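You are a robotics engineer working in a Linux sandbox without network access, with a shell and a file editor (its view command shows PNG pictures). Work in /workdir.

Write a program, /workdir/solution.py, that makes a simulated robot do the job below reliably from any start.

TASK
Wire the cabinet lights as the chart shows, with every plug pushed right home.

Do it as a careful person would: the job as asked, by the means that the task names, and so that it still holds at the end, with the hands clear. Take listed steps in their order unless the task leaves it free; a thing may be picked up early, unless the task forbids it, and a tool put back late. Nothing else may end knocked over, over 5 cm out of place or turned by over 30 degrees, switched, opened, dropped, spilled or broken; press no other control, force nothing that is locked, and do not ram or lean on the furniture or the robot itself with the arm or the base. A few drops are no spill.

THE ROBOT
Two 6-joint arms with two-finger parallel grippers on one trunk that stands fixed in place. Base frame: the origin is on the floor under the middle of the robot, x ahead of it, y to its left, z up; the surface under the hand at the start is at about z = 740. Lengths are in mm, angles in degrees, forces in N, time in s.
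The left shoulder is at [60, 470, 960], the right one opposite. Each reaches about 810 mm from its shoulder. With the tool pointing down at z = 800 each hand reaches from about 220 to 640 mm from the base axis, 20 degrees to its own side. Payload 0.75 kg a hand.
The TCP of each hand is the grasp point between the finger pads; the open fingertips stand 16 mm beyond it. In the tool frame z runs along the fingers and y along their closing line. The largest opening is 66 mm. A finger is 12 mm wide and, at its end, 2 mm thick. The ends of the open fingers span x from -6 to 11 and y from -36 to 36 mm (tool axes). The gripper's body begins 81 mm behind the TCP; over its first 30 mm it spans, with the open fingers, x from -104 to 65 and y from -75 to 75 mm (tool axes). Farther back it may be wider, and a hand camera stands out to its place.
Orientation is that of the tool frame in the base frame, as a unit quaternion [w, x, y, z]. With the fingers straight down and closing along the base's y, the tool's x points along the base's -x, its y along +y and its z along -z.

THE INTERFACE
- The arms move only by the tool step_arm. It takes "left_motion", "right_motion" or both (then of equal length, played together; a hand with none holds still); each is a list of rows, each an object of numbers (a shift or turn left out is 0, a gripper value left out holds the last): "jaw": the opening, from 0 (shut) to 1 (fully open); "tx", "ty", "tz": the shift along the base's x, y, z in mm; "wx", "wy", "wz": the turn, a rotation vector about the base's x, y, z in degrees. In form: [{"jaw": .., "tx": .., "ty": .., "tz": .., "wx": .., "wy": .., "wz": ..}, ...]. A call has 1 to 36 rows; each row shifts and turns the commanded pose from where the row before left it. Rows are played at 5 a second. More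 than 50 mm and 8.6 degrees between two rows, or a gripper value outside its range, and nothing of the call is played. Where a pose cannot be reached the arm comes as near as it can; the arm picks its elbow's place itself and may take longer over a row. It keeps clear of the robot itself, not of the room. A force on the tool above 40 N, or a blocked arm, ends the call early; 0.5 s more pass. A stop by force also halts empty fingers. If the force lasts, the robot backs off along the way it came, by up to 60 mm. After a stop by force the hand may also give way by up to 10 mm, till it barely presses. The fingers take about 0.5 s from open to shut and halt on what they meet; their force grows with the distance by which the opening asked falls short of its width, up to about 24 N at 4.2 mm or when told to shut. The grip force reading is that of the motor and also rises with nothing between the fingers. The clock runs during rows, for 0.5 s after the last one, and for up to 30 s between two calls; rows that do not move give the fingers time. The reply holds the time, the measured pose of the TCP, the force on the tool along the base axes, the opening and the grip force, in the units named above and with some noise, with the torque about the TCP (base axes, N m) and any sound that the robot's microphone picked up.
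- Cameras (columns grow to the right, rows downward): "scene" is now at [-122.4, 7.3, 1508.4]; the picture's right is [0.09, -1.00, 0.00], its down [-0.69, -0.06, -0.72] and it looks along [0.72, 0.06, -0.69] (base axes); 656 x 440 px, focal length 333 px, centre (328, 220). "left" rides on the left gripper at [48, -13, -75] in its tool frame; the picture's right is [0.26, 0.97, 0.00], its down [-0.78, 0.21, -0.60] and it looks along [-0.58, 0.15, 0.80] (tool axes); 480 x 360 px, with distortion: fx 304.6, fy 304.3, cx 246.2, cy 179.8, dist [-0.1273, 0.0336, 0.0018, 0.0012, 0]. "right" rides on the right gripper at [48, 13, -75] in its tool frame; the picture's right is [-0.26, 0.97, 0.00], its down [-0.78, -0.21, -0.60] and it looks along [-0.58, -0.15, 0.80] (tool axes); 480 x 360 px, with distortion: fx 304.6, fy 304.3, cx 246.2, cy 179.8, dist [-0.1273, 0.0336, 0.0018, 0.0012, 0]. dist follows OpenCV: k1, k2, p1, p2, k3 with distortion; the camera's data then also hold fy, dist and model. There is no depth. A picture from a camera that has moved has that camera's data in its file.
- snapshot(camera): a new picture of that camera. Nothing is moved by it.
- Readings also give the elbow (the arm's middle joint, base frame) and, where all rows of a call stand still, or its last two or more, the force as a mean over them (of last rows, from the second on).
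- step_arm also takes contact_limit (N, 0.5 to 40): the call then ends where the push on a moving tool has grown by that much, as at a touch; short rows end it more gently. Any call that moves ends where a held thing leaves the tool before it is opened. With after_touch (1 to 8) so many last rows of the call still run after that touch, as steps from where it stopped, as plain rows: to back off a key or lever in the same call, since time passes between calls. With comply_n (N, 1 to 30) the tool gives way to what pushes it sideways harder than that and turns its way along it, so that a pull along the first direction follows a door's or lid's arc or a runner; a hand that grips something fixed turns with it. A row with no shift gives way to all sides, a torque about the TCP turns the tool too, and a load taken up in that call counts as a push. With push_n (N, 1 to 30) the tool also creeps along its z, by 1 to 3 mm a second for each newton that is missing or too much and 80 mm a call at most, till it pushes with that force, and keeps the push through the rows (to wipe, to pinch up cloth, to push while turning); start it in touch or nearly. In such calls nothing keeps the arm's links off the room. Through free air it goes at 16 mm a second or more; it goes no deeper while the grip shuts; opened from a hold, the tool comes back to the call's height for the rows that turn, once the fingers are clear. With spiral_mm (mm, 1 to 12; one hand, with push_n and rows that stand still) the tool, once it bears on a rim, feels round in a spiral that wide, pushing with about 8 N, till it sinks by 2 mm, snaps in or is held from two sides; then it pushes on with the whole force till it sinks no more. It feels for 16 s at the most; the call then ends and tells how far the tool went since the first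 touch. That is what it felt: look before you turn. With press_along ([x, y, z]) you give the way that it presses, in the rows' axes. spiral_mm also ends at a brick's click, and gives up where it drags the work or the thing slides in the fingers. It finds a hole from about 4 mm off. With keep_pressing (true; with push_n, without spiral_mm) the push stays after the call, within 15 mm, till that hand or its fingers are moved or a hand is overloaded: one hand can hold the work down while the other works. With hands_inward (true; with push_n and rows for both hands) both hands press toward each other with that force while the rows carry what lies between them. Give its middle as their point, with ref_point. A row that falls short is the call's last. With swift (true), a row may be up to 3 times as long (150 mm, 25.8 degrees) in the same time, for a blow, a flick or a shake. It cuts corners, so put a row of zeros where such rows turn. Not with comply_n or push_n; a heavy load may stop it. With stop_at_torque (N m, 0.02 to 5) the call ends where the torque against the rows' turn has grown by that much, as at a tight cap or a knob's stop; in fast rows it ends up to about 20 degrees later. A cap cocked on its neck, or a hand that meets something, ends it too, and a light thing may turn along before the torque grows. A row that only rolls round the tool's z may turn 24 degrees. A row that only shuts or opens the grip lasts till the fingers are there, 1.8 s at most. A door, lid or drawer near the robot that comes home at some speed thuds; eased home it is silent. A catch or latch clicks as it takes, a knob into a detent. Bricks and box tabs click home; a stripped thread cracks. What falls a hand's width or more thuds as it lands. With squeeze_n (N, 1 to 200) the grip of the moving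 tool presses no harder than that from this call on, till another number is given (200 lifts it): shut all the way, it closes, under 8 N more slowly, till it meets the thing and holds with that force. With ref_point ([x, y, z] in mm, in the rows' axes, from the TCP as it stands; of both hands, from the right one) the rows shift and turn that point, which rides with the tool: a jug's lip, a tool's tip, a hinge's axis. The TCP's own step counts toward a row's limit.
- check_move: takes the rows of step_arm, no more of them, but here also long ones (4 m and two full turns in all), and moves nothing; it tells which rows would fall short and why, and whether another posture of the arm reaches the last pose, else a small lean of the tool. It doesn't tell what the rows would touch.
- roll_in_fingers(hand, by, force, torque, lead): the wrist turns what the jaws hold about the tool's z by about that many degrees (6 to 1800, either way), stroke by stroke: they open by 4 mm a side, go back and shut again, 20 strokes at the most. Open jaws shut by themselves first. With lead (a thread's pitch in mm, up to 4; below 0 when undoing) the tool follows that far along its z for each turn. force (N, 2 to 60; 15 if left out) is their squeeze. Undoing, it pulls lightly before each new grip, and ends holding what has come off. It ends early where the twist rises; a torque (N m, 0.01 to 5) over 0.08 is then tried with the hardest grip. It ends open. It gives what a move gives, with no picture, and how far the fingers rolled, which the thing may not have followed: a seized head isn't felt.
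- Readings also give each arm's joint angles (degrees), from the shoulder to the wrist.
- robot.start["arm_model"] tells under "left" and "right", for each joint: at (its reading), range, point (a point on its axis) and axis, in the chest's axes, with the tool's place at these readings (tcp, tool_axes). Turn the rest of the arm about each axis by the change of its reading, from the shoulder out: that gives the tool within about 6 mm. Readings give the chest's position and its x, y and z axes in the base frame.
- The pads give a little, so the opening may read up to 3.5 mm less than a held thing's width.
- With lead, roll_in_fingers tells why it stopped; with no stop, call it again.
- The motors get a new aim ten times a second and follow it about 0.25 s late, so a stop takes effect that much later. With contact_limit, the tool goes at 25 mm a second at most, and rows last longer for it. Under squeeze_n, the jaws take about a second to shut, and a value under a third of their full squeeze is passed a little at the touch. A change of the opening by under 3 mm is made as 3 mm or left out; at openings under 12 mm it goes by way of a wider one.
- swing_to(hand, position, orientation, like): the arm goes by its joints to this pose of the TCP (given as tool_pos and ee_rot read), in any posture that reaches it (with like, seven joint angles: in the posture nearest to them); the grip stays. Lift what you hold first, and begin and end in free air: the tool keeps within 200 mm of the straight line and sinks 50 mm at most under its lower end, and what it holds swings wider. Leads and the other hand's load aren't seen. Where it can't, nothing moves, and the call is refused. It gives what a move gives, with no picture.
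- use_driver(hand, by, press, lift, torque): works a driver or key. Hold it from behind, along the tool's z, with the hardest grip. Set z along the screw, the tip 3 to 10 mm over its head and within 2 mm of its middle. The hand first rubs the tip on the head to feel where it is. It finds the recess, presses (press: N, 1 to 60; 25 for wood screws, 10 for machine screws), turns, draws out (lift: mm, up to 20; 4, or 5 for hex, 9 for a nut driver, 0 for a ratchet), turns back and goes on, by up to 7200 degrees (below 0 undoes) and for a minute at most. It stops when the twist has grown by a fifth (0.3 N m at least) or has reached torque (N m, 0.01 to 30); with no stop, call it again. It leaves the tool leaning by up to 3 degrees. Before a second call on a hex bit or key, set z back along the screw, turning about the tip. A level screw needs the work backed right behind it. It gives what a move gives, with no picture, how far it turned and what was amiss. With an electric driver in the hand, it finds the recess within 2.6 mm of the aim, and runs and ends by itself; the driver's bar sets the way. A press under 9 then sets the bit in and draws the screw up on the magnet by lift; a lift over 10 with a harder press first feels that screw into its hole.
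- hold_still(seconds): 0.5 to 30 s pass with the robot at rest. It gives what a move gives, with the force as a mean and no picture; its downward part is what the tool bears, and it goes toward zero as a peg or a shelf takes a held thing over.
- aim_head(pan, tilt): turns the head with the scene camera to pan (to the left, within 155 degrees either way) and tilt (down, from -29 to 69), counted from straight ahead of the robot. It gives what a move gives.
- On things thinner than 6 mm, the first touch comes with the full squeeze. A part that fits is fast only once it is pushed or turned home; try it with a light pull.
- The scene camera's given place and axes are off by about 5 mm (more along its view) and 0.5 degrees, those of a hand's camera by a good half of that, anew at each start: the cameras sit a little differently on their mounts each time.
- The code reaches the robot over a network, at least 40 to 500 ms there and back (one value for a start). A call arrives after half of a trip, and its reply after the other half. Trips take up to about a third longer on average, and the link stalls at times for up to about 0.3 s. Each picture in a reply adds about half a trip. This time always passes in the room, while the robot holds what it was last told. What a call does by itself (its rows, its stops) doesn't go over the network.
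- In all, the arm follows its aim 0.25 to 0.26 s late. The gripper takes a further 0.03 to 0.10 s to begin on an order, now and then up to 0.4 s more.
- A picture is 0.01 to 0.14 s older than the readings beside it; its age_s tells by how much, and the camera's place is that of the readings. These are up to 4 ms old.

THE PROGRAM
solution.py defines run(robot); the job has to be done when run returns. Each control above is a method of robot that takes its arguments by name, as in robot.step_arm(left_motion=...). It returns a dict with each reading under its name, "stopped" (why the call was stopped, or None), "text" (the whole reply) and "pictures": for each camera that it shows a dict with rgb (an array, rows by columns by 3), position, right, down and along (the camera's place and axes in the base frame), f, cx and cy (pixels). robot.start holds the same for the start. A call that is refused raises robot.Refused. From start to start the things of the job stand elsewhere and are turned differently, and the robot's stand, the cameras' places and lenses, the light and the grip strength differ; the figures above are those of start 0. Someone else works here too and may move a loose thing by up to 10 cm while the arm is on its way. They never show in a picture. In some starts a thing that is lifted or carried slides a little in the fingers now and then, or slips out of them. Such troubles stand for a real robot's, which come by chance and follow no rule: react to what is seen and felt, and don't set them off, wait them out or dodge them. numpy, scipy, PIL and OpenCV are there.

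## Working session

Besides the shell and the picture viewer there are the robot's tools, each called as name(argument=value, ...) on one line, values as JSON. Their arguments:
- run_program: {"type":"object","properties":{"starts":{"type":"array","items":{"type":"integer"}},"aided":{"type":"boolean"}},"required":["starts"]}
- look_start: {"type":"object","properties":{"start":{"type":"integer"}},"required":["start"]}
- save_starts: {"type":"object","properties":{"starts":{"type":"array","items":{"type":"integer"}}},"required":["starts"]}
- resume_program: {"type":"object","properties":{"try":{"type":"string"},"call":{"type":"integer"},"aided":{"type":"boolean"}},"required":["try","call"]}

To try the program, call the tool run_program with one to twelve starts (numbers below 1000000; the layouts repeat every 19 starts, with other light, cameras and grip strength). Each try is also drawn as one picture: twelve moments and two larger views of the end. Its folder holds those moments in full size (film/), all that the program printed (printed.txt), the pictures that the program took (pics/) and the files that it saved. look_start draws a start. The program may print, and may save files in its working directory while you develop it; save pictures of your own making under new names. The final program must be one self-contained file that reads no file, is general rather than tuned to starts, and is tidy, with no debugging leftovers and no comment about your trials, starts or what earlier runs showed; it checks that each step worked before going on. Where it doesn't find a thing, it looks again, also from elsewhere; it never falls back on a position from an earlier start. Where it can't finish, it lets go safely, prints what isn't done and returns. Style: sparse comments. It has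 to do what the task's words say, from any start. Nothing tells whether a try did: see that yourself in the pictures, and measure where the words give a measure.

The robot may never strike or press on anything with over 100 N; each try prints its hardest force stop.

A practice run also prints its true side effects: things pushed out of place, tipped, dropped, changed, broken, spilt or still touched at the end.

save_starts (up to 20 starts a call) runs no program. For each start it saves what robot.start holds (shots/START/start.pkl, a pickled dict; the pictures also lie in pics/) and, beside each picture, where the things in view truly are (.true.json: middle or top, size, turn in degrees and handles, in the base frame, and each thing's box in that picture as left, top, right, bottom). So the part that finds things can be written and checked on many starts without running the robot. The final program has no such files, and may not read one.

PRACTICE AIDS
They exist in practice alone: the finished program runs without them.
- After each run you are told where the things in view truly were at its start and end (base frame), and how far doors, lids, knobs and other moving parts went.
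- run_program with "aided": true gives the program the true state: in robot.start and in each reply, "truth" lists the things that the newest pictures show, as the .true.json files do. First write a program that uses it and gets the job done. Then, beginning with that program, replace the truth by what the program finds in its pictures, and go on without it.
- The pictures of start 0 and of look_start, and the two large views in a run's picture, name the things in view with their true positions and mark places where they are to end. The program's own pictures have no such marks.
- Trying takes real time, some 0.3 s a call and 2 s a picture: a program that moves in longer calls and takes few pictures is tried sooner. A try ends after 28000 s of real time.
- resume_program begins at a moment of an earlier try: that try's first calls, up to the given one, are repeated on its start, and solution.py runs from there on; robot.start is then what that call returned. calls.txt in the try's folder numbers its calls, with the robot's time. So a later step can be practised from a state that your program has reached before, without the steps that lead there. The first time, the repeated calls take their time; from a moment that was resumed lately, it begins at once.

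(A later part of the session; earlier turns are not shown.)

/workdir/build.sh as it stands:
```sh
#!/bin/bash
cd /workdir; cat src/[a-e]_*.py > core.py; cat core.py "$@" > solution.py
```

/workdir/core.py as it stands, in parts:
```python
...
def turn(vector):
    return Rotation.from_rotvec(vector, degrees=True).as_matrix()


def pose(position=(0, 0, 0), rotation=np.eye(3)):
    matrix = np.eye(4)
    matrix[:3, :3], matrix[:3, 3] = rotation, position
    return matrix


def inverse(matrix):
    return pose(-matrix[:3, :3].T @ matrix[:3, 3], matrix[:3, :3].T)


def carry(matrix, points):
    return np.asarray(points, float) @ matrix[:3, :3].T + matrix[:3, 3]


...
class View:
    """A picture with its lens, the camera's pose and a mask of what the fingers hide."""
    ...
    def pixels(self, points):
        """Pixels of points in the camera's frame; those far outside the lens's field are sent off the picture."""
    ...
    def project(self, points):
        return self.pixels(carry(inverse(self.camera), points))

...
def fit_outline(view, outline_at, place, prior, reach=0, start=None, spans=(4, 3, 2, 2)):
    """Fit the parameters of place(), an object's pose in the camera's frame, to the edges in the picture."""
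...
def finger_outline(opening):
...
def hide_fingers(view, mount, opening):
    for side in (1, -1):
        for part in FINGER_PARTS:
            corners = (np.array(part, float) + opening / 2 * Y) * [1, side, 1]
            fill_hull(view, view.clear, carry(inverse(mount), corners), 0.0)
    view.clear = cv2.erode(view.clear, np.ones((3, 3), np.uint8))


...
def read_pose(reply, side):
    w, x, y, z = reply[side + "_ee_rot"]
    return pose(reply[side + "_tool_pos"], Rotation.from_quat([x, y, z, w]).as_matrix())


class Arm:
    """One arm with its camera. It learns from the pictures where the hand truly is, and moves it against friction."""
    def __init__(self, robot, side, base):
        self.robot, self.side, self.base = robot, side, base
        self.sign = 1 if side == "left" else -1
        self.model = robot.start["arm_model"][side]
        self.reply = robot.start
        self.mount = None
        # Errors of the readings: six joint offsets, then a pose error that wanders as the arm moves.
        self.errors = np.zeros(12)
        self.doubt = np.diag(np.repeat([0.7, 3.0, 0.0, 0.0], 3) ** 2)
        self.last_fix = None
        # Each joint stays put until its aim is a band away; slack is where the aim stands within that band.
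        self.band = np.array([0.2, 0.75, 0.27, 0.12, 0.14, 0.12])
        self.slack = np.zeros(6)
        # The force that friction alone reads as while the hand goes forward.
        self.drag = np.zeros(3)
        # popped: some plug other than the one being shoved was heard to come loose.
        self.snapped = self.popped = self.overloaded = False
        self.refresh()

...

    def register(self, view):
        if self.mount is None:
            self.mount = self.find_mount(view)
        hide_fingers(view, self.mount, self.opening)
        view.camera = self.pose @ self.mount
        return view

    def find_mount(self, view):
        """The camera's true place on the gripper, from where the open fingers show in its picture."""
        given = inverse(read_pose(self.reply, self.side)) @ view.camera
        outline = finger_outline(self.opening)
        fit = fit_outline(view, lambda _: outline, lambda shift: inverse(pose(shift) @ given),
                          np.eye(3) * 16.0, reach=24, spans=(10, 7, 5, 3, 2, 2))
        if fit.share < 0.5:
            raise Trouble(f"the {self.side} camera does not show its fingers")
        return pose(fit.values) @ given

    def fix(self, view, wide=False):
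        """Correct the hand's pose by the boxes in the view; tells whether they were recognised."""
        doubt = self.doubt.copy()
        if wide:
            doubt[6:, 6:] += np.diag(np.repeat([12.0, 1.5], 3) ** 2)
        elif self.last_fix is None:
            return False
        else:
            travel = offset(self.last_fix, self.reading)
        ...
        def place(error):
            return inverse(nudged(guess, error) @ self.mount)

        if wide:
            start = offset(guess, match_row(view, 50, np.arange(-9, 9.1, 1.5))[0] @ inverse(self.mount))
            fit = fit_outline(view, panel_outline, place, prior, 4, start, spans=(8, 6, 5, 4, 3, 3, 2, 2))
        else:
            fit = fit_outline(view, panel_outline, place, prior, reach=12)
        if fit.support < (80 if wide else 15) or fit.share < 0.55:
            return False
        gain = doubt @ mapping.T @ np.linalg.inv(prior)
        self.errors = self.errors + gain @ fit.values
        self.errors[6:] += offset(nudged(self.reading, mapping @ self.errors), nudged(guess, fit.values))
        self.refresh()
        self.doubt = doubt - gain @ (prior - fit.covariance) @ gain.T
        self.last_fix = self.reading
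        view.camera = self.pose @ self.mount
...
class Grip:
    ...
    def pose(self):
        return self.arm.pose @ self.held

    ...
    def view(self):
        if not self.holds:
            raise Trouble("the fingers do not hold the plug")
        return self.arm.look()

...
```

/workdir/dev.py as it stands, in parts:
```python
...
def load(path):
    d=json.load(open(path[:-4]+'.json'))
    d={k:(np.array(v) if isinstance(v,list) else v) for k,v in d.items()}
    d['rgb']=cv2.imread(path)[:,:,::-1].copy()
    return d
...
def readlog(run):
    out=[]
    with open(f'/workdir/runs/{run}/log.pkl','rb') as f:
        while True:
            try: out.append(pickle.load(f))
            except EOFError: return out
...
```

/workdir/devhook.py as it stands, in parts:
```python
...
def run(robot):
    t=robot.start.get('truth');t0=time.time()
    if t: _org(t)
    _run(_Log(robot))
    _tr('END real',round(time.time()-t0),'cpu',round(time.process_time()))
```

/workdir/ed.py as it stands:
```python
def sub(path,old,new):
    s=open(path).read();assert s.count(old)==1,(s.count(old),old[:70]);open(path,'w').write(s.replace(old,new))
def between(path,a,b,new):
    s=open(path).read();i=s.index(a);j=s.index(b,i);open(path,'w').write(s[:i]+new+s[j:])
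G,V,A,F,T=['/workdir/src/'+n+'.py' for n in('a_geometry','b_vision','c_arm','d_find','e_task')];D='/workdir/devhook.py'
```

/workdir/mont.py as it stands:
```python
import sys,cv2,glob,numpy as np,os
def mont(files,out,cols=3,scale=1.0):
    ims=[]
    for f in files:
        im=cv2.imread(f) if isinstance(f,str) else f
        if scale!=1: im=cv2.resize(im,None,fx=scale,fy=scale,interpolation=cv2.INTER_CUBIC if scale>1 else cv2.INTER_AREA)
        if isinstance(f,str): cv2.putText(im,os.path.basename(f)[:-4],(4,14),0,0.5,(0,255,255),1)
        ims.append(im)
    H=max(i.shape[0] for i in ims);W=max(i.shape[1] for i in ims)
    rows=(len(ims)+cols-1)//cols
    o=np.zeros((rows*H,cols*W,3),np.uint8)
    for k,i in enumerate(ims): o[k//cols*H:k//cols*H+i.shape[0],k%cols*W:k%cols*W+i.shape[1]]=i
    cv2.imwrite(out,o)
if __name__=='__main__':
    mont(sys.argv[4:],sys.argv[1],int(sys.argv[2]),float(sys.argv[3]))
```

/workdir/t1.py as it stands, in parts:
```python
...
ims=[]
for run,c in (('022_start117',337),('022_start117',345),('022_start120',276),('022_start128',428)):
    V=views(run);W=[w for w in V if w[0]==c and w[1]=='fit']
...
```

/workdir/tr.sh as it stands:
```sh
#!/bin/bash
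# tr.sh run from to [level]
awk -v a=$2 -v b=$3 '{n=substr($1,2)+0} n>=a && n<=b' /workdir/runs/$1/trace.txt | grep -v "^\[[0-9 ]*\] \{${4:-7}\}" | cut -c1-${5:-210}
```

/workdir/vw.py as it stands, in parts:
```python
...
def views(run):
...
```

View /workdir/v/a.png

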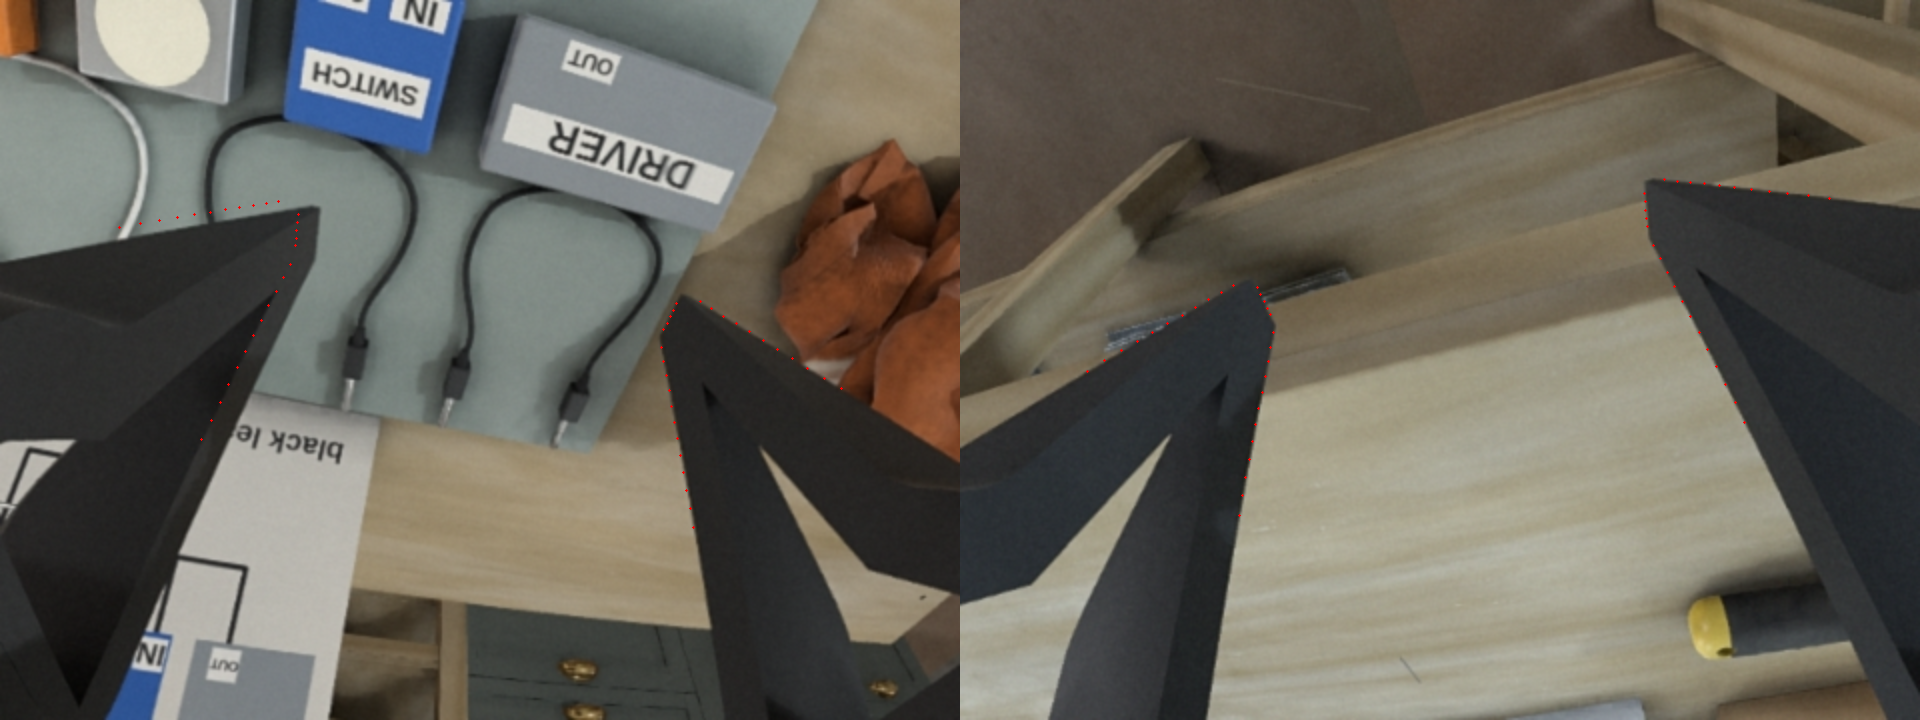

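```bash
cd /workdir; cat > e1.py <<'E'
from ed import *
between(A,'    def register(self, view):','    def fix(self','''    def register(self, view):
        if self.last_fix is None:
            self.find_mount(view)
        hide_fingers(view, self.mount, self.opening)
        view.camera = self.pose @ self.mount
        return view

    def find_mount(self, view):
        """The camera's true place on the gripper, from where the open fingers show best in its first pictures."""
        given = inverse(read_pose(self.reply, self.side)) @ view.camera
        outline = finger_outline(self.opening)
        for ahead in (0, -4, 4, -8, 8, -12, 12):
            fit = fit_outline(view, lambda _: outline, lambda shift: inverse(pose(shift) @ given),
                              np.eye(3) * 25.0, 24, ahead * given[:3, 2], spans=(7, 5, 3, 2, 2))
            if fit.share > self.mount_share:
                self.mount, self.mount_share = pose(fit.values) @ given, fit.share

''')
sub(A,"        self.mount = None\n","        self.mount, self.mount_share = None, -1.0\n")
sub(A,"if fit.support < (80 if wide else 15) or fit.share < 0.55:","if fit.support < (80 if wide else 15) or min(fit.share, self.mount_share) < 0.55:")
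E
python e1.py; ./build.sh devhook.py; cat > t11.py <<'E'
import sys,os,pickle
from vw import *
from multiprocessing import Pool
def f(run):
    with open(f'runs/{run}/log.pkl','rb') as fh: L=[pickle.load(fh) for _ in range(9)]
    S=L[0][2];out=[run[4:]]
    for side in('left','right'):
        n=[i for i in range(1,9) if L[i][0]=='snapshot' and side in L[i][2]['pictures']][0];res=[]
        for pic,rep in((S['pictures'][side],S),(L[n][2]['pictures'][side],L[n-1][2])):
            a=Arm.__new__(Arm);a.side=side;a.reply=rep;a.mount_share=-1;v=View(pic);a.find_mount(v)
            g=inverse(read_pose(rep,side))@v.camera;res.append((a.mount[:3,3]-g[:3,3],a.mount_share))
        out+=[np.round(res[1][0],1),'%.2f %.2f d%.1f'%(res[0][1],res[1][1],np.linalg.norm(res[0][0]-res[1][0]))]
    return out
with Pool(4) as p:
    for o in p.map(f,[r for r in sorted(os.listdir('runs')) if r[:3] in('022','023','026')]): print(*o)
E
python t11.py; ./tr.sh 026_start154 271 395 5 200 | grep -v "plugs [-0-9.]*$"
```

```text
start114 [ 0.8 -1.4 -2.9] 0.90 0.90 d0.5 [-1.3  2.4  3.8] 0.95 0.96 d0.6
start115 [2.8 0.9 2.1] 0.85 0.92 d0.1 [ 4.2 -1.9 -3.6] 0.96 0.98 d0.8
start116 [-1.2 -2.1 -6.3] 0.97 0.77 d0.7 [-2.5 -3.2 -0.7] 0.90 0.94 d0.4
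start117 [ 3.1 -0.5 -1.8] 0.98 0.80 d0.2 [-1.1  2.  -1.3] 0.93 0.83 d0.1
start118 [-0.9  1.2  0.1] 0.92 0.84 d0.2 [ 2.3  0.2 -0.7] 0.95 0.84 d0.5
start120 [0.  1.9 0.2] 0.98 0.93 d0.5 [-1.4 -0.7  3. ] 0.84 0.96 d0.4
start123 [ 1.2 -3.4 -3.8] 0.98 0.95 d0.7 [-2.5 -1.2 -4.3] 0.91 0.96 d0.4
start127 [-0.6 -0.5  1.4] 0.89 0.98 d0.3 [ 1.8  0.7 -5.9] 0.87 0.96 d0.4
start128 [-2.6  1.5  1.6] 0.93 0.82 d0.7 [ 1.3 -1.1 -5.6] 0.95 0.98 d0.5
start130 [ 1.2 -3.1 -4.6] 0.88 0.94 d0.4 [-0.6 -0.3  0.2] 0.98 0.95 d0.5
start131 [ 0.7 -1.4  1.3] 0.96 0.93 d0.2 [-2.2 -0.1  2.5] 1.00 0.94 d0.1
start132 [-5.   4.5  2.8] 0.93 0.87 d0.3 [-1.2 -2.2  0.5] 0.93 0.98 d0.4
start134 [ 2.2 -0.6 -0.8] 0.95 0.91 d0.5 [-2.   1.5  0.9] 0.96 0.94 d0.4
start135 [ 2.8 -0.5  0.9] 0.89 0.93 d0.5 [-5.2  0.3  4. ] 0.96 0.91 d0.1
start136 [-1.4  0.2 -3.5] 1.00 1.00 d0.2 [-2.3 -0.8  2.7] 0.95 0.98 d0.2
start138 [ 0.3  1.2 -1.8] 0.91 0.96 d0.7 [-2.4  0.4  1.8] 0.96 0.95 d0.6
start139 [-6.8  1.   1. ] 0.75 0.82 d0.3 [-2.  -0.4  4. ] 0.79 1.00 d1.3
start142 [ 0.7 -1.2 -5.4] 0.98 0.95 d0.3 [-0.2 -1.1 -0.7] 0.90 1.00 d0.4
start143 [ 0.3  1.7 -5.6] 1.00 0.98 d0.3 [ 1.1 -0.  -1.1] 0.77 0.71 d0.6
start144 [-2.  -1.4 -0.5] 1.00 0.91 d0.4 [0.  1.9 1.5] 0.79 0.77 d0.6
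start146 [ 0.5 -0.5  3.4] 0.89 0.93 d0.2 [ 0.4  2.2 -2.5] 0.86 0.96 d0.7
start147 [-1.   2.5 -3.1] 0.95 0.76 d0.7 [-0.2  1.6 -0.1] 0.86 0.93 d0.2
start150 [-2.  -0.8 -4.1] 0.91 0.78 d0.5 [-1.8  1.2  2.5] 0.98 0.98 d0.2
start151 [-1.9 -4.1  0.6] 0.96 0.93 d0.6 [-0.6  0.3  0.3] 1.00 0.98 d0.6
start152 [  2.9  -0.7 -10. ] 0.64 0.73 d13.4 [ 3.8  2.4 -1.5] 1.00 0.98 d0.2
start153 [-2.2  0.2  3.7] 0.93 0.91 d0.4 [-4.3  0.1  2.8] 0.98 0.91 d0.1
start154 [ 1.8  0.7 -1.3] 0.95 0.88 d0.6 [-4.1 -2.3  6.3] 0.98 0.90 d0.5
start155 [ 0.3 -1.3  0.6] 0.78 0.84 d0.7 [ 4.4 -0.1 -7. ] 0.88 1.00 d1.1
start156 [ 4.4 -0.6 -0.9] 1.00 0.93 d0.2 [-3.4  1.5  1.5] 0.96 0.94 d0.6
start158 [ 0.5 -0.8  1.1] 0.91 0.86 d0.7 [-0.   3.3 -7.2] 0.94 0.90 d0.3
start161 [ 1.5  0.3 -2.7] 1.00 0.91 d0.4 [-3.7  0.4 -0.3] 0.92 0.96 d0.2
start163 [-2.2  2.2  3.7] 0.89 0.85 d0.4 [ 1.5  1.6 -1.8] 0.94 0.98 d0.6
start165 [ 1.8  3.7 -3. ] 0.98 0.88 d0.3 [-1.   1.6  1.7] 0.93 0.95 d0.6
start166 [ 0.8  1.8 -0. ] 0.87 0.91 d0.3 [ 1.2 -0.1 -1. ] 0.88 0.98 d0.3
start169 [ 6.6 -2.8 -7.9] 0.99 0.90 d0.5 [-1.  -0.2  0.4] 0.97 0.96 d0.4
start170 [-5.1  3.   2.2] 0.94 0.90 d0.3 [-0.7 -1.5 -0.4] 0.76 0.84 d0.3
[271 382] plugs 0.0 [215.8  29.9   5.5] h4 d28 0.80 79 []; [210.3 -50.4   6.5] h0 d0 0.78 79 [0];
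[271 382] FIND ('white', ['lamp A', 'splitter A'], None) [210.3 -50.4   6.5] h0 d0 splitter A
[273 389]   measure [211.4 -51.8   6.5] h0 d0 | err [ 0.4 -0.8  0.5] true d0
[276 391]   measure [211.6 -51.7   6.5] h0 d0 | err [ 0.6 -0.6  0.5] true d0
[278 395]    press left 3 [495.3, 8.2, 779.8] [-1.02, 0.19, 6.27]
[280 396] grasp left r0 11.7 p13 share 0.58 [-1.3  0.  11.5] [213.2 -50.6   5.7] h1 d0 | err [ 1.2 -1.6 -1.3] true d0
[282 402] carry_over done
[284 405]    press left 3 [240.9, -0.8, 780.8] [0.71, -2.74, 3.97]
[285 409]    press left 8 [240.7, -1.0, 777.8] [-2.26, 4.69, 10.19]
[287 412]    press left 1 [240.7, -0.5, 777.9] [0.32, -2.56, 7.27]
[289 413] LEVEL - p7 share 0.70 [-2.4  0.  10.8] [-40.5 -53.    9.3] h0 d4 | err [ 2.5  0.  -0.8] true d1
[291 414] line_up done
[295 421]    press right 5 [393.7, -220.2, 773.7] [-5.43, -4.52, 7.33]
[296 423]    press right 20 [396.0, -218.7, 773.6] [0.67, -3.23, 19.2]
[296 423] bear_down done
[296 423] hold_panel done
[297 424]    drag [-3.1  8.4  0.4]
[315 437]    press left 7 [257.2, -1.1, 782.5] [-6.16, 6.74, 0.54]
[317 455]    press left 10 [270.7, 6.7, 784.7] [-12.04, 6.84, -1.14] the left tool went since the first touch: [12.4, 6.5, 3.0]
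[319 456]    !! left stopped in row 2 (left hand): the force on the tool passed its limit at 40 N (the readings are from after the stop); the commanded pose is now the measured one
[319 456] settle TROUBLE the left hand was stopped on its way
[319 456] enter TROUBLE the left hand was stopped on its way
[319 456] connect TROUBLE the left hand was stopped on its way
[326 474]    press left 3 [458.2, -6.6, 787.1] [2.87, -3.69, 2.99]
[328 477] set_down done
[328 477] let_go done
[331 485] plugs 0.0 [ 209.2 -261.4    6.5] h-2 d0 0.86 58 []; [ 204.9 -119.     6.5] h12 d0 0.84 50 []; [ 211.3 -198.3    6.5] h7 d0 0.81 79 [1];
[334 496] plugs 0.0 [186.5  14.9   6.5] h54 d0 0.98 79 [1]; [165.7 -68.6   9.9] h-3 d-2 0.72 79 [0];
[334 496] FIND ('white', ['lamp A', 'splitter A'], None) [186.5  14.9   6.5] h54 d0 lamp A
[336 505]   measure [189.2  11.6   6.5] h54 d0 | err [ 0.4 -0.7  0.5] true d0
[341 510]   measure [189.4  11.5   6.5] h54 d-0 | err [ 0.6 -0.9  0.5] true d0
[343 513]    press left 3 [483.5, 75.5, 776.4] [1.89, -2.67, 7.57]
[345 515] grasp left r-0 12.1 p4 share 0.70 [-3.5  0.1 12. ] [191.3  13.5   3.3] h54 d0 | err [ 2.5  1.1 -2.7] true d0
[347 520] carry_over done
[351 524] line_up done
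[355 532]    press right 5 [397.7, -96.4, 775.2] [-6.11, -6.54, 6.53]
[356 534]    press right 20 [400.6, -92.8, 775.0] [0.11, -3.98, 18.6]
[356 534] bear_down done
[356 534] hold_panel done
[357 535]    drag [-3.8  7.3  1.1]
[373 548]    press left 7 [271.7, 124.6, 782.7] [-10.11, 9.27, 3.17]
[374 548] enter done
[379 554]    !! left heard: snap
[383 558] HOME lamp A roll -0.0
[388 568] plugs 0.0 [79.7 -5.2  6.5] h-95 d0 0.79 4 [];
[388 568] plugs 24.6 [ 44.7 167.8  32.8] h98 d43 0.66 8 [];
[390 584] plugs 0.0 [ 203.5 -117.2    6.5] h11 d0 0.91 15 []; [260.9 159.5   6.4] h-110 d-16 0.61 6 [];
[390 584] plugs -18.0 [284.7  45.8 -11.5] h-95 d-0 0.56 32 [];
[392 599] plugs 0.0 [-13.2  61.1   6.5] h1 d-0 0.96 72 [];
[394 611] plugs 0.0 [-11.7  61.    6.5] h1 d-0 0.96 73 [];
[394 611] FIND ('white', ['splitter A'], 'lamp A') [79.7 -5.2  6.5] h-95 d0 splitter A
```

```bash
cd /workdir; cat > t12.py <<'E'
import sys,os,pickle
from vw import *
run='026_start152';side='left'
with open(f'runs/{run}/log.pkl','rb') as fh: L=[pickle.load(fh) for _ in range(13)]
S=L[0][2];ims=[]
for n in (0,7):
    rep=L[max(n-1,0)][2];v=View(L[n][2]['pictures'][side]);given=inverse(read_pose(rep,side))@v.camera;outline=finger_outline(rep['left_opening']);print(rep['left_opening'])
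    F=[fit_outline(v,lambda _:outline,lambda s:inverse(pose(s)@given),np.eye(3)*25.,24,a*given[:3,2],spans=(7,5,3,2,2)) for a in(0,-4,4,-8,8,-12,12)]
    for f in F: print(n,f.values,round(f.share,2))
    fit=max(F,key=lambda f:f.share)
    U=v.pixels(carry(inverse(pose(fit.values)@given),outline.point));im=cv2.resize(v.rgb[...,::-1].astype(np.uint8),None,fx=2,fy=2)
    for u in U: cv2.circle(im,tuple((u*2+.5).astype(int)),1,(0,0,255),-1)
    ims.append(im[100:600])
cv2.imwrite('v/a.png',np.hstack(ims))
E
python t12.py; ./tr.sh 026_start154 297 319 9 170 | grep -v " fi[tx] "; grep grasp runs/026_start152/trace.txt | cut -c1-150
```

```text
66.0
0 [ 0.92 -1.6  -4.45] 0.61
0 [ 0.92 -1.6  -4.44] 0.61
0 [-1.31  1.05  2.58] 0.64
0 [ 0.92 -1.6  -4.44] 0.61
0 [ 0.93 -1.6  -4.35] 0.61
0 [ 0.92 -1.6  -4.44] 0.61
0 [-3.64  3.4   7.55] 0.38
66.0
7 [ 0.98 -1.41 -4.74] 0.68
7 [ 0.97 -1.4  -4.86] 0.68
7 [-1.34  1.23  2.2 ] 0.6
7 [ 0.97 -1.41 -4.85] 0.68
7 [-1.34  1.23  2.21] 0.6
7 [  2.91  -0.7  -10.04] 0.73
7 [-3.79 -3.19  6.29] 0.46
[297 424]    drag [-3.1  8.4  0.4]
[298 424]     look True 0.74 held [-2.   0.1 10.9] tip [ -7.6 -56.7  14.3] h-0 d-0 | err [ 1.4  0.4 -0.8] true d-3
[300 426]     look True 0.66 held [-2.   0.1 10.7] tip [ -5.7 -54.5   6.6] h-0 d0 | err [ 1.3  0.6 -0.2] true d-2
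[302 427]     look True 0.62 held [-1.9  0.1 10.6] tip [ -3.8 -57.    8.3] h-0 d0 | err [ 1.2 -0.  -0.7] true d-2
[304 428]     look True 0.63 held [-1.9  0.1 10.5] tip [ -2.9 -58.3   8.8] h-0 d-0 | err [ 1.1 -0.2 -0.2] true d-2
[306 430]     look True 0.66 held [-1.8  0.1 10.5] tip [ -2.9 -57.3   8.5] h-0 d0 | err [ 1.1 -0.2 -0.5] true d-2
[308 431]     look True 0.67 held [-1.7  0.1 10.4] tip [ -2.8 -55.9   9.7] h0 d0 | err [ 1.2 -0.1 -0.1] true d-2
[310 432]     look True 0.62 held [-1.7  0.1 10.3] tip [ -2.2 -58.6  11.7] h0 d0 | err [ 1.8  0.4 -0.3] true d-2
[312 434]     look True 0.72 held [-1.2  0.   9.8] tip [  0.9 -58.5  12.9] h0 d2 | err [ 0.9  0.5 -0.3] true d-2
[314 435]     look True 0.81 held [-1.1  0.   9.8] tip [  0.4 -59.2  13.3] h0 d-0 | err [ 0.4 -0.2  0.2] true d-4
[315 437]    press left 7 [257.2, -1.1, 782.5] [-6.16, 6.74, 0.54]
[316 437]     look True 0.59 held [-1.1  0.   9.8] tip [  4.3 -58.   11.3] h-0 d0 | err [0.3 0.1 0.4] true d-4
[317 455]    press left 10 [270.7, 6.7, 784.7] [-12.04, 6.84, -1.14] the left tool went since the first touch: [12.4, 6.5, 3.0]
[318 455]     look True 0.05 held [-1.1  0.   9.8] tip [ 12.2 -48.2  11.3] h-3 d3 | err [ 4.3  9.  -1.7] true d2
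[319 456]    !! left stopped in row 2 (left hand): the force on the tool passed its limit at 40 N (the readings are from after the stop); the commanded pose is now the me
[319 456] settle TROUBLE the left hand was stopped on its way
[319 456] enter TROUBLE the left hand was stopped on its way
[319 456] connect TROUBLE the left hand was stopped on its way
[20 36] grasp left r-0 12.0 p5 share 0.75 [1.3 0.1 8.5] [211.9 242.3   6.4] h-0 d0 | err [-0.1  1.3 -0.6] true d0
[83 114] grasp left r-0 11.7 p4 share 0.44 [1.2 0.1 9. ] [142.  306.3   6.2] h42 d0 | err [-1.6  0.  -0.8] true d0
[149 199] grasp left r-0 11.7 p5 share 0.83 [1.9 0.1 8.7] [212.4  94.8   6.9] h0 d0 | err [ 1.4  0.8 -0.2] true d0
[208 267] grasp left r-0 11.7 p4 share 0.63 [0.4 0.1 8.6] [113.5 102.5   6. ] h9 d0 | err [ 0.4  0.1 -1. ] true d0
[268 347] grasp left r-0 11.7 p7 share 0.65 [-0.5  0.1  9. ] [212.4  30.3   6.4] h0 d0 | err [0.4 0.3 0.4] true d0
[329 439] grasp left r-0 12.0 p16 share 0.40 [1.5 0.1 6. ] [150.9 -53.   10.3] h-41 d7 | err [1.4 1.7 3.1] true d5
[343 460] grasp left r-0 11.7 p16 share 0.75 [-1.1  0.1 12.1] [155.5 -52.9   7.9] h-39 d8 | err [ 0.1 -0.2 -0.4] true d6
[402 544] grasp right r0 11.7 p7 share 0.71 [0.4 0.2 8.4] [ 212.4 -193.9    6.1] h-1 d4 | err [ 0.4  0.1 -1. ] true d0
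[455 608] grasp right r-0 12.0 p3 share 0.73 [-3.2  0.1  9.1] [ 146.4 -141.4    6.2] h51 d-0 | err [-0.3 -0.9 -0.8] true d0
[508 690] grasp right r1 11.7 p5 share 0.74 [-2.7 -0.1 10.5] [ 212.7 -257.6    3.8] h1 d0 | err [ 1.7 -0.6 -3.2] true d0
[573 760] grasp right r-0 11.7 p4 share 0.69 [-2.3 -0.  10.6] [ 112.8 -252.4    5.2] h-5 d0 | err [ 1.8 -0.6 -1.8] true d0
```

View /workdir/v/a.png

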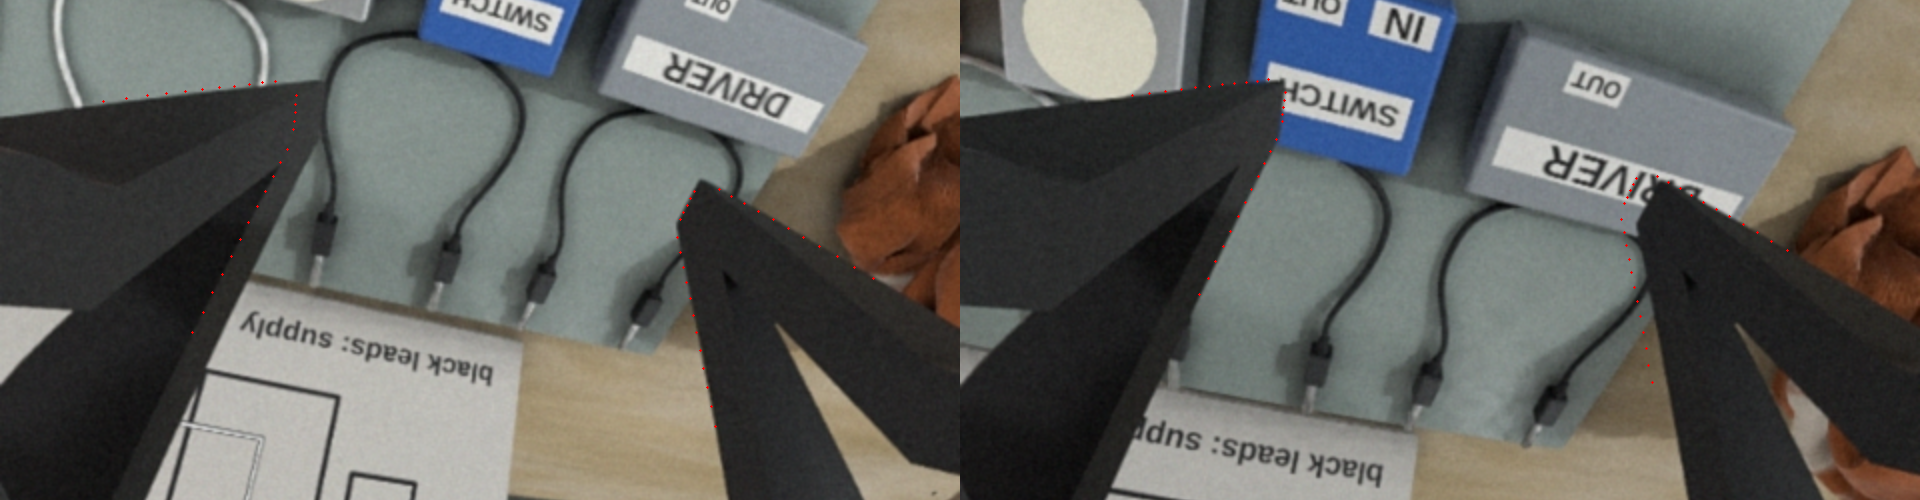

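```bash
cd /workdir; cat > t11.py <<'E'
import sys,os,pickle
from vw import *
from multiprocessing import Pool
def mount(v,rep,side,sr):
    given=inverse(read_pose(rep,side))@v.camera;outline=finger_outline(rep[side+'_opening'])
    F=[fit_outline(v,lambda _:outline,lambda s:inverse(given@pose(s[:3],turn(s[3:]))),np.diag(np.array([3.5,3.5,5,*sr])**2),24,np.r_[0,0,a,0,0,0],spans=(7,5,3,2,2)) for a in(0,-4,4,-8,8,-12,12)]
    return max(F,key=lambda f:f.share)
def f(run):
    with open(f'runs/{run}/log.pkl','rb') as fh: L=[pickle.load(fh) for _ in range(9)]
    S=L[0][2];out=[]
    for side in('left','right'):
        n=[i for i in range(1,9) if L[i][0]=='snapshot' and side in L[i][2]['pictures']][0]
        out.append([[mount(View(pic),rep,side,sr) for pic,rep in((S['pictures'][side],S),(L[n][2]['pictures'][side],L[n-1][2]))] for sr in((.001,.001,.001),(.001,.001,.5),(.4,.4,.5))])
    return out
R=[r for r in sorted(os.listdir('runs')) if r[:3] in('019','022','023','026')]
with Pool(4) as p: O=sum(p.map(f,R),[])
for k in range(3):
    sh=np.array([[f.share for f in o[k]] for o in O]);d=np.array([o[k][0].values-o[k][1].values for o in O]);v=np.array([o[k][1].values for o in O])
    print(k,'share',np.percentile(sh,[0,2,10,50]),'best',sh.max(1).min(),'diff max',abs(d).max(0),'rms',d.std(0),'val',v.mean(0),v.std(0))
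i=2*R.index('026_start152')
for k in range(3): print([(f.values,round(f.share,2)) for f in O[i][k]])
E
python t11.py; ./tr.sh 026_start155 218 244 5 200; ./tr.sh 026_start155 314 338 5 200;  ./tr.sh 026_start163 282 335 5 200 | grep -v plugs; ./tr.sh 026_start165 418 442 5 200
```

```text
0 share [0.64 0.75 0.84 0.94] best 0.7272165058851242 diff max [ 1.06  3.9  12.81  0.    0.    0.  ] rms [0.28 0.46 1.33 0.   0.   0.  ] val [ 0.11  0.73 -0.24 -0.   -0.    0.  ] [1.66 1.78 3.59 0.   0.   0.  ]
1 share [0.75 0.83 0.88 0.95] best 0.905588736111777 diff max [2.19 1.97 7.44 0.   0.   0.91] rms [0.35 0.31 0.81 0.   0.   0.12] val [ 0.13  0.67 -0.06 -0.    0.    0.05] [1.65 1.73 3.46 0.   0.   0.2 ]
2 share [0.75 0.84 0.88 0.95] best 0.9045604781355178 diff max [2.68 2.   7.38 0.13 0.29 0.85] rms [0.37 0.31 0.8  0.04 0.06 0.11] val [ 0.13  0.61 -0.06 -0.04 -0.    0.05] [1.59 1.68 3.45 0.1  0.09 0.19]
[(array([ 0.67, -0.3 ,  2.99, -0.  , -0.  ,  0.  ]), np.float64(0.64)), (array([ 0.07,  3.6 , -9.82, -0.  , -0.  ,  0.  ]), np.float64(0.73))]
[(array([-1.5 ,  1.55, -4.21,  0.  , -0.  , -0.59]), np.float64(0.91)), (array([-1.2 ,  1.44, -4.03,  0.  ,  0.  , -0.43]), np.float64(0.88))]
[(array([-1.46,  1.57, -4.22,  0.01, -0.02, -0.59]), np.float64(0.91)), (array([-1.47,  1.48, -4.  ,  0.03,  0.15, -0.4 ]), np.float64(0.88))]
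[221 375]   measure [127.8 137.6   6.2] h49 d-0 | err [-0.7  0.2 -0.8] true d7
[226 383]    press left 3 [419.4, 111.1, 774.3] [-8.06, 8.22, 4.93]
[228 385] grasp left r0 11.9 p12 share 0.91 [-0.4  0.   7.1] [128.  137.8   7.5] h49 d8 | err [ 0.5  0.3 -1. ] true d7
[230 392] carry_over done
[232 396]    press left 3 [233.7, 113.6, 780.1] [-0.31, -1.08, 3.28]
[233 398]    press left 8 [233.2, 115.0, 773.6] [-1.55, 2.76, 6.6] left hand out of reach, approached as far as the arm can: row 3 (row 3: the arm would meet the robot's body; short by 0.0 mm and 0.0 
[235 401]    press left 1 [233.1, 115.3, 773.5] [-1.57, 1.43, 5.37]
[237 402] LEVEL - p11 share 0.88 [-0.4  0.1  7.2] [-60.9 143.4  12.7] h0 d8 | err [ 0.   0.5 -0.6] true d8
[239 406]    press left 3 [236.8, 106.2, 788.2] [1.94, -3.47, -1.9]
[240 409]    press left 8 [237.5, 102.7, 773.7] [0.19, -0.21, 3.98] left hand out of reach, approached as far as the arm can: row 7 (row 7: the arm would meet the robot's body; short by 0.0 mm and 0.0
[242 412]    press left 1 [237.6, 102.7, 773.8] [0.09, 0.37, 6.11]
[244 413] LEVEL - p11 share 0.87 [-0.3  0.   7. ] [-57.6 130.6  13.3] h-0 d6 | err [-0.7  0.6 -0.8] true d6
[244 413] line_up TROUBLE the plug lies askew in the fingers
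[244 413] connect TROUBLE the plug lies askew in the fingers
[316 537]   measure [212.5  27.9   6.5] h0 d0 | err [ 1.5 -2.   0.5] true d0
[319 542]    press left 3 [496.4, -0.3, 776.6] [-10.08, 13.55, 5.27]
[322 546] grasp left r-0 11.9 p24 share 0.50 [-3.2  0.  13.5] [212.5  25.1   6.6] h-0 d0 | err [ 1.5 -0.9 -0.4] true d0
[324 551] carry_over done
[326 556]    press left 3 [251.0, 36.9, 783.4] [-2.84, 1.12, 7.7]
[327 560]    press left 8 [252.5, 33.7, 773.5] [-2.2, 2.17, 8.74]
[329 563]    press left 1 [252.4, 34.8, 773.3] [-1.04, -0.4, 7.37]
[331 564] LEVEL - p6 share 0.57 [-2.2  0.   6.4] [-39.2  62.1  11.9] h-0 d3 | err [ 0.8  0.1 -1.2] true d3
[333 568]    press left 3 [251.5, 31.3, 778.6] [3.35, -8.29, -2.27]
[334 572]    press left 8 [252.8, 28.3, 773.4] [0.23, 0.22, 9.77]
[336 575]    press left 1 [252.3, 29.1, 773.5] [0.68, 0.06, 6.97]
[338 577] LEVEL - p7 share 0.72 [-1.5 -0.1  5.5] [-41.6  56.2  14.5] h-0 d2 | err [ 0.4  0.2 -0.6] true d2
[338 577] line_up TROUBLE the plug lies askew in the fingers
[338 577] connect TROUBLE the plug lies askew in the fingers
[282 390]   measure [212.3 -50.5   6.5] h0 d0 | err [1.3 0.5 0.5] true d0
[284 393]    press right 3 [539.2, -16.3, 781.4] [-8.92, -9.33, 4.94]
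[286 395] grasp right r0 11.9 p25 share 0.77 [-2.5 -0.  13.4] [213.3 -49.2   6.4] h-0 d0 | err [ 1.3  0.8 -0.6] true d0
[288 400] carry_over done
[290 403]    press right 3 [293.6, -29.0, 783.0] [-1.86, -4.42, 6.86]
[291 407]    press right 8 [293.7, -27.3, 774.6] [-2.19, -3.75, 9.51]
[293 410]    press right 1 [293.1, -28.0, 774.7] [-2.68, -5.16, 5.8]
[295 411] LEVEL - p3 share 0.34 [-1.5  0.1  5.2] [-42.  -60.5  13.5] h0 d0 | err [-0.  -0.5 -0.5] true d9
[297 412] line_up TROUBLE the plug lies askew in the fingers
[297 412] connect TROUBLE the plug lies askew in the fingers
[299 422]    press right 3 [487.8, -10.7, 778.5] [1.26, 2.3, 3.88]
[301 424] set_down done
[301 424] let_go done
[305 432] FIND ('white', ['lamp A', 'splitter A'], None) [152.6 -46.8  10.8] h-27 d8 lamp A
[310 446]   measure [153.1 -46.9   9.3] h-27 d6 | err [-0.1  0.2 -0.9] true d8
[315 451]   measure [152.7 -46.5   9.5] h-26 d7 | err [-0.6  0.6 -0.7] true d8
[321 457] grasp left r0 16.8 p27 share 0.64 [-3.5  0.  12.5] [153.4 -45.2   9. ] h-26 d8 | err [ 0.2 -0.1 -1.3] true d7
[323 462] carry_over done
[330 470]    press left 3 [303.5, 78.2, 797.7] [-0.45, -0.31, -1.15]
[331 473]    press left 8 [304.5, 74.2, 776.1] [-1.22, 0.05, 8.3]
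[333 476]    press left 1 [304.6, 75.0, 776.3] [-3.98, 4.67, 4.55]
[335 477] LEVEL - p21 share 0.74 [-4.8  0.1  7.4] [-33.1  53.6  10.4] h-0 d16 | err [-0.2 -0.4 -0.1] true d14
[335 477] line_up TROUBLE the plug lies askew in the fingers
[335 477] connect TROUBLE the plug lies askew in the fingers
[418 696]   measure [ 209.1 -195.4    6.5] h0 d0 | err [-1.9  0.6  0.5] true d0
[421 702]    press right 3 [594.2, -124.4, 776.7] [-11.75, -8.08, 5.16]
[423 704] grasp right r0 11.8 p16 share 0.39 [-3.8  0.  12.2] [ 210.7 -195.3    5. ] h0 d0 | err [-1.3  0.7 -2. ] true d0
[425 710] carry_over done
[427 714]    press right 3 [343.6, -144.8, 781.7] [-6.96, -9.12, 7.36]
[428 718]    press right 8 [345.0, -145.0, 779.2] [-5.58, -8.7, 11.88]
[430 722]    press right 1 [344.9, -145.0, 779.5] [-3.15, -5.83, 8.3]
[432 723] LEVEL - p12 share 0.64 [-3.4 -0.  10.6] [ -41.3 -217.4   15. ] h-1 d9 | err [ 0.6  0.5 -0.3] true d9
[437 731]    press right 3 [346.6, -136.6, 786.5] [-4.55, -5.35, 2.63]
[438 735]    press right 8 [348.9, -131.1, 776.6] [-3.66, -1.53, 9.32]
[440 738]    press right 1 [348.2, -132.6, 776.7] [-0.86, 1.12, 7.5]
[442 740] LEVEL - p11 share 0.61 [-4.6  0.1  6.9] [ -38.1 -208.4   11.6] h-1 d7 | err [ 0.9 -0.4 -0.7] true d0
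[442 740] line_up TROUBLE the plug lies askew in the fingers
[442 740] connect TROUBLE the plug lies askew in the fingers
```

```bash
cd /workdir; cat > t13.py <<'E'
import sys
from vw import *
ims=[]
for run,calls in(('026_start154',(388,394,418,439,534)),('022_start117',(465,470,475))):
    V=views(run)
    for c in calls:
        W=[w for w in V if w[1]=='find' and w[0]<=c and w[3][0]==0.0][-1] if (run,c) not in(('022_start117',475),) else None
        if W is None: continue
        v=W[4]();im=v.rgb[...,::-1].astype(np.uint8).copy()
        for kind,P,sh,cable in W[3][1]:
            if P[0,3]<120:
                for u in v.project(np.c_[cable,np.full(len(cable),4)]): cv2.circle(im,tuple(u.astype(int)),1,(0,0,255),-1)
                cv2.circle(im,tuple(v.project(P[:3,3]).astype(int)),4,(0,255,0),1)
        cv2.putText(im,f'{run[9:]}:{W[0]}',(5,20),0,0.7,(255,0,0),2);ims.append(im)
from dev import readlog
L=readlog('026_start154')
for c in(405,446):
    while L[c][0]!='snapshot':c-=1
    im=list(L[c][2]['pictures'].values())[0]['rgb'][...,::-1].copy();cv2.putText(im,f'{c}',(5,20),0,0.7,(255,0,0),2);ims.append(im)
mont(ims,'v/a.png',3)
E
python t13.py; ./tr.sh 026_start154 383 450 5 200 | grep -v "plugs [-0-9.]*$"
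```

```text
[383 558] HOME lamp A roll -0.0
[388 568] plugs 0.0 [79.7 -5.2  6.5] h-95 d0 0.79 4 [];
[388 568] plugs 24.6 [ 44.7 167.8  32.8] h98 d43 0.66 8 [];
[390 584] plugs 0.0 [ 203.5 -117.2    6.5] h11 d0 0.91 15 []; [260.9 159.5   6.4] h-110 d-16 0.61 6 [];
[390 584] plugs -18.0 [284.7  45.8 -11.5] h-95 d-0 0.56 32 [];
[392 599] plugs 0.0 [-13.2  61.1   6.5] h1 d-0 0.96 72 [];
[394 611] plugs 0.0 [-11.7  61.    6.5] h1 d-0 0.96 73 [];
[394 611] FIND ('white', ['splitter A'], 'lamp A') [79.7 -5.2  6.5] h-95 d0 splitter A
[396 620]   measure [80.4 -3.2  6.5] h-96 d-0 | err [1.2 2.8 0.5] true d0
[400 624]   measure [80.3 -4.   6.5] h-96 d-0 | err [1.  2.  0.5] true d0
[405 630]    press left 3 [367.4, 67.7, 789.7] [-2.1, 6.73, 10.68]
[406 632]    press left 7 [368.3, 67.2, 777.8] [1.16, 2.04, 5.46]
[408 634]    !! left stopped in row 2 (left hand): the force on the tool passed its limit at 42 N (the readings are from after the stop); the commanded pose is now the measured one
[408 634] settle TROUBLE the left hand was stopped on its way
[408 634] grasp TROUBLE the left hand was stopped on its way
[408 634] connect TROUBLE the left hand was stopped on its way
[410 637] let_go done
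[412 641] plugs 0.0 [80.  -7.8  6.5] h-92 d-0 0.76 6 []; [267.6  44.2   2.1] h-91 d-8 0.54 29 [];
[412 641] plugs 24.6 [ 10.3 134.9  29.7] h90 d33 0.98 19 []; [ 44.1 220.2  36.8] h-82 d-48 0.91 5 []; [ 44.3 163.5  36.5] h99 d42 0.73 8 [];
[414 660] plugs 0.0 [ 203.4 -117.1    6.5] h12 d0 0.95 16 []; [ 211.8 -196.6    6.5] h10 d0 0.82 6 [];
[414 660] plugs -18.0 [283.7 137.8 -11.5] h106 d-0 0.53 51 []; [285.2  16.1 -11.5] h92 d-0 0.52 21 [];
[416 673] plugs 0.0 [-12.6  61.9   6.5] h0 d0 0.92 72 []; [ 199.5 -114.5    6.5] h11 d0 0.90 15 []; [79.4 -7.7  6.5] h87 d-0 0.73 20 [];
[416 673] plugs 24.6 [72.1 -8.  23.2] h92 d-10 0.74 18 [];
[418 686] plugs 0.0 [-11.3  61.9   6.5] h1 d0 0.91 74 [1]; [78.9 -7.7  6.5] h81 d-0 0.59 72 [0];
[418 686] FIND ('white', ['splitter A'], 'lamp A') [72.1 -8.  23.2] h92 d-10 splitter A
[423 702]   measure [80.3 -8.2  6.5] h89 d-0 | err [ 1.3  4.8 -1.5] true d-4
[428 708] grasp TROUBLE the plug is not where it was
[428 708] connect TROUBLE the plug is not where it was
[429 710]    !! right right hand out of reach, approached as far as the arm can: row 1 (row 1: the arm is stretched; short by 0.0 mm and 5.0 degrees)
[430 711] let_go done
[433 720] plugs 0.0 [79.7 -3.7  6.5] h81 d-0 0.70 33 [];
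[435 736] plugs 0.0 [ 210.7 -197.     6.5] h11 d0 0.77 6 [];
[435 736] plugs -18.0 [283.5 135.  -12.9] h92 d1 0.56 51 [];
[437 749] plugs 0.0 [ 199.8 -115.2    6.5] h12 d-0 0.92 16 []; [-12.7  62.    6.5] h0 d-0 0.83 75 []; [79.3 -4.5  6.5] h83 d-0 0.75 73 [1];
[439 762] plugs 0.0 [-11.3  62.1   6.5] h1 d-0 0.89 77 [];
[439 762] FIND ('white', ['splitter A'], 'lamp A') [79.3 -4.5  6.5] h83 d-0 splitter A
[441 770]   measure [78.8 -3.3  9. ] h86 d-10 | err [ 0.9  4.7 -0.6] true d18
[446 775]   measure [81.6  1.1  6.5] h86 d-0 | err [ 1.8 15.1 -3.5] true d13
[448 778]    !! left stopped in row 2 (left hand): the force on the tool passed its limit at 46 N (the readings are from after the stop); the commanded pose is now the measured one
[448 778] settle TROUBLE the left hand was stopped on its way
[448 778] grasp TROUBLE the left hand was stopped on its way
[448 778] connect TROUBLE the left hand was stopped on its way
[450 780] let_go done
```

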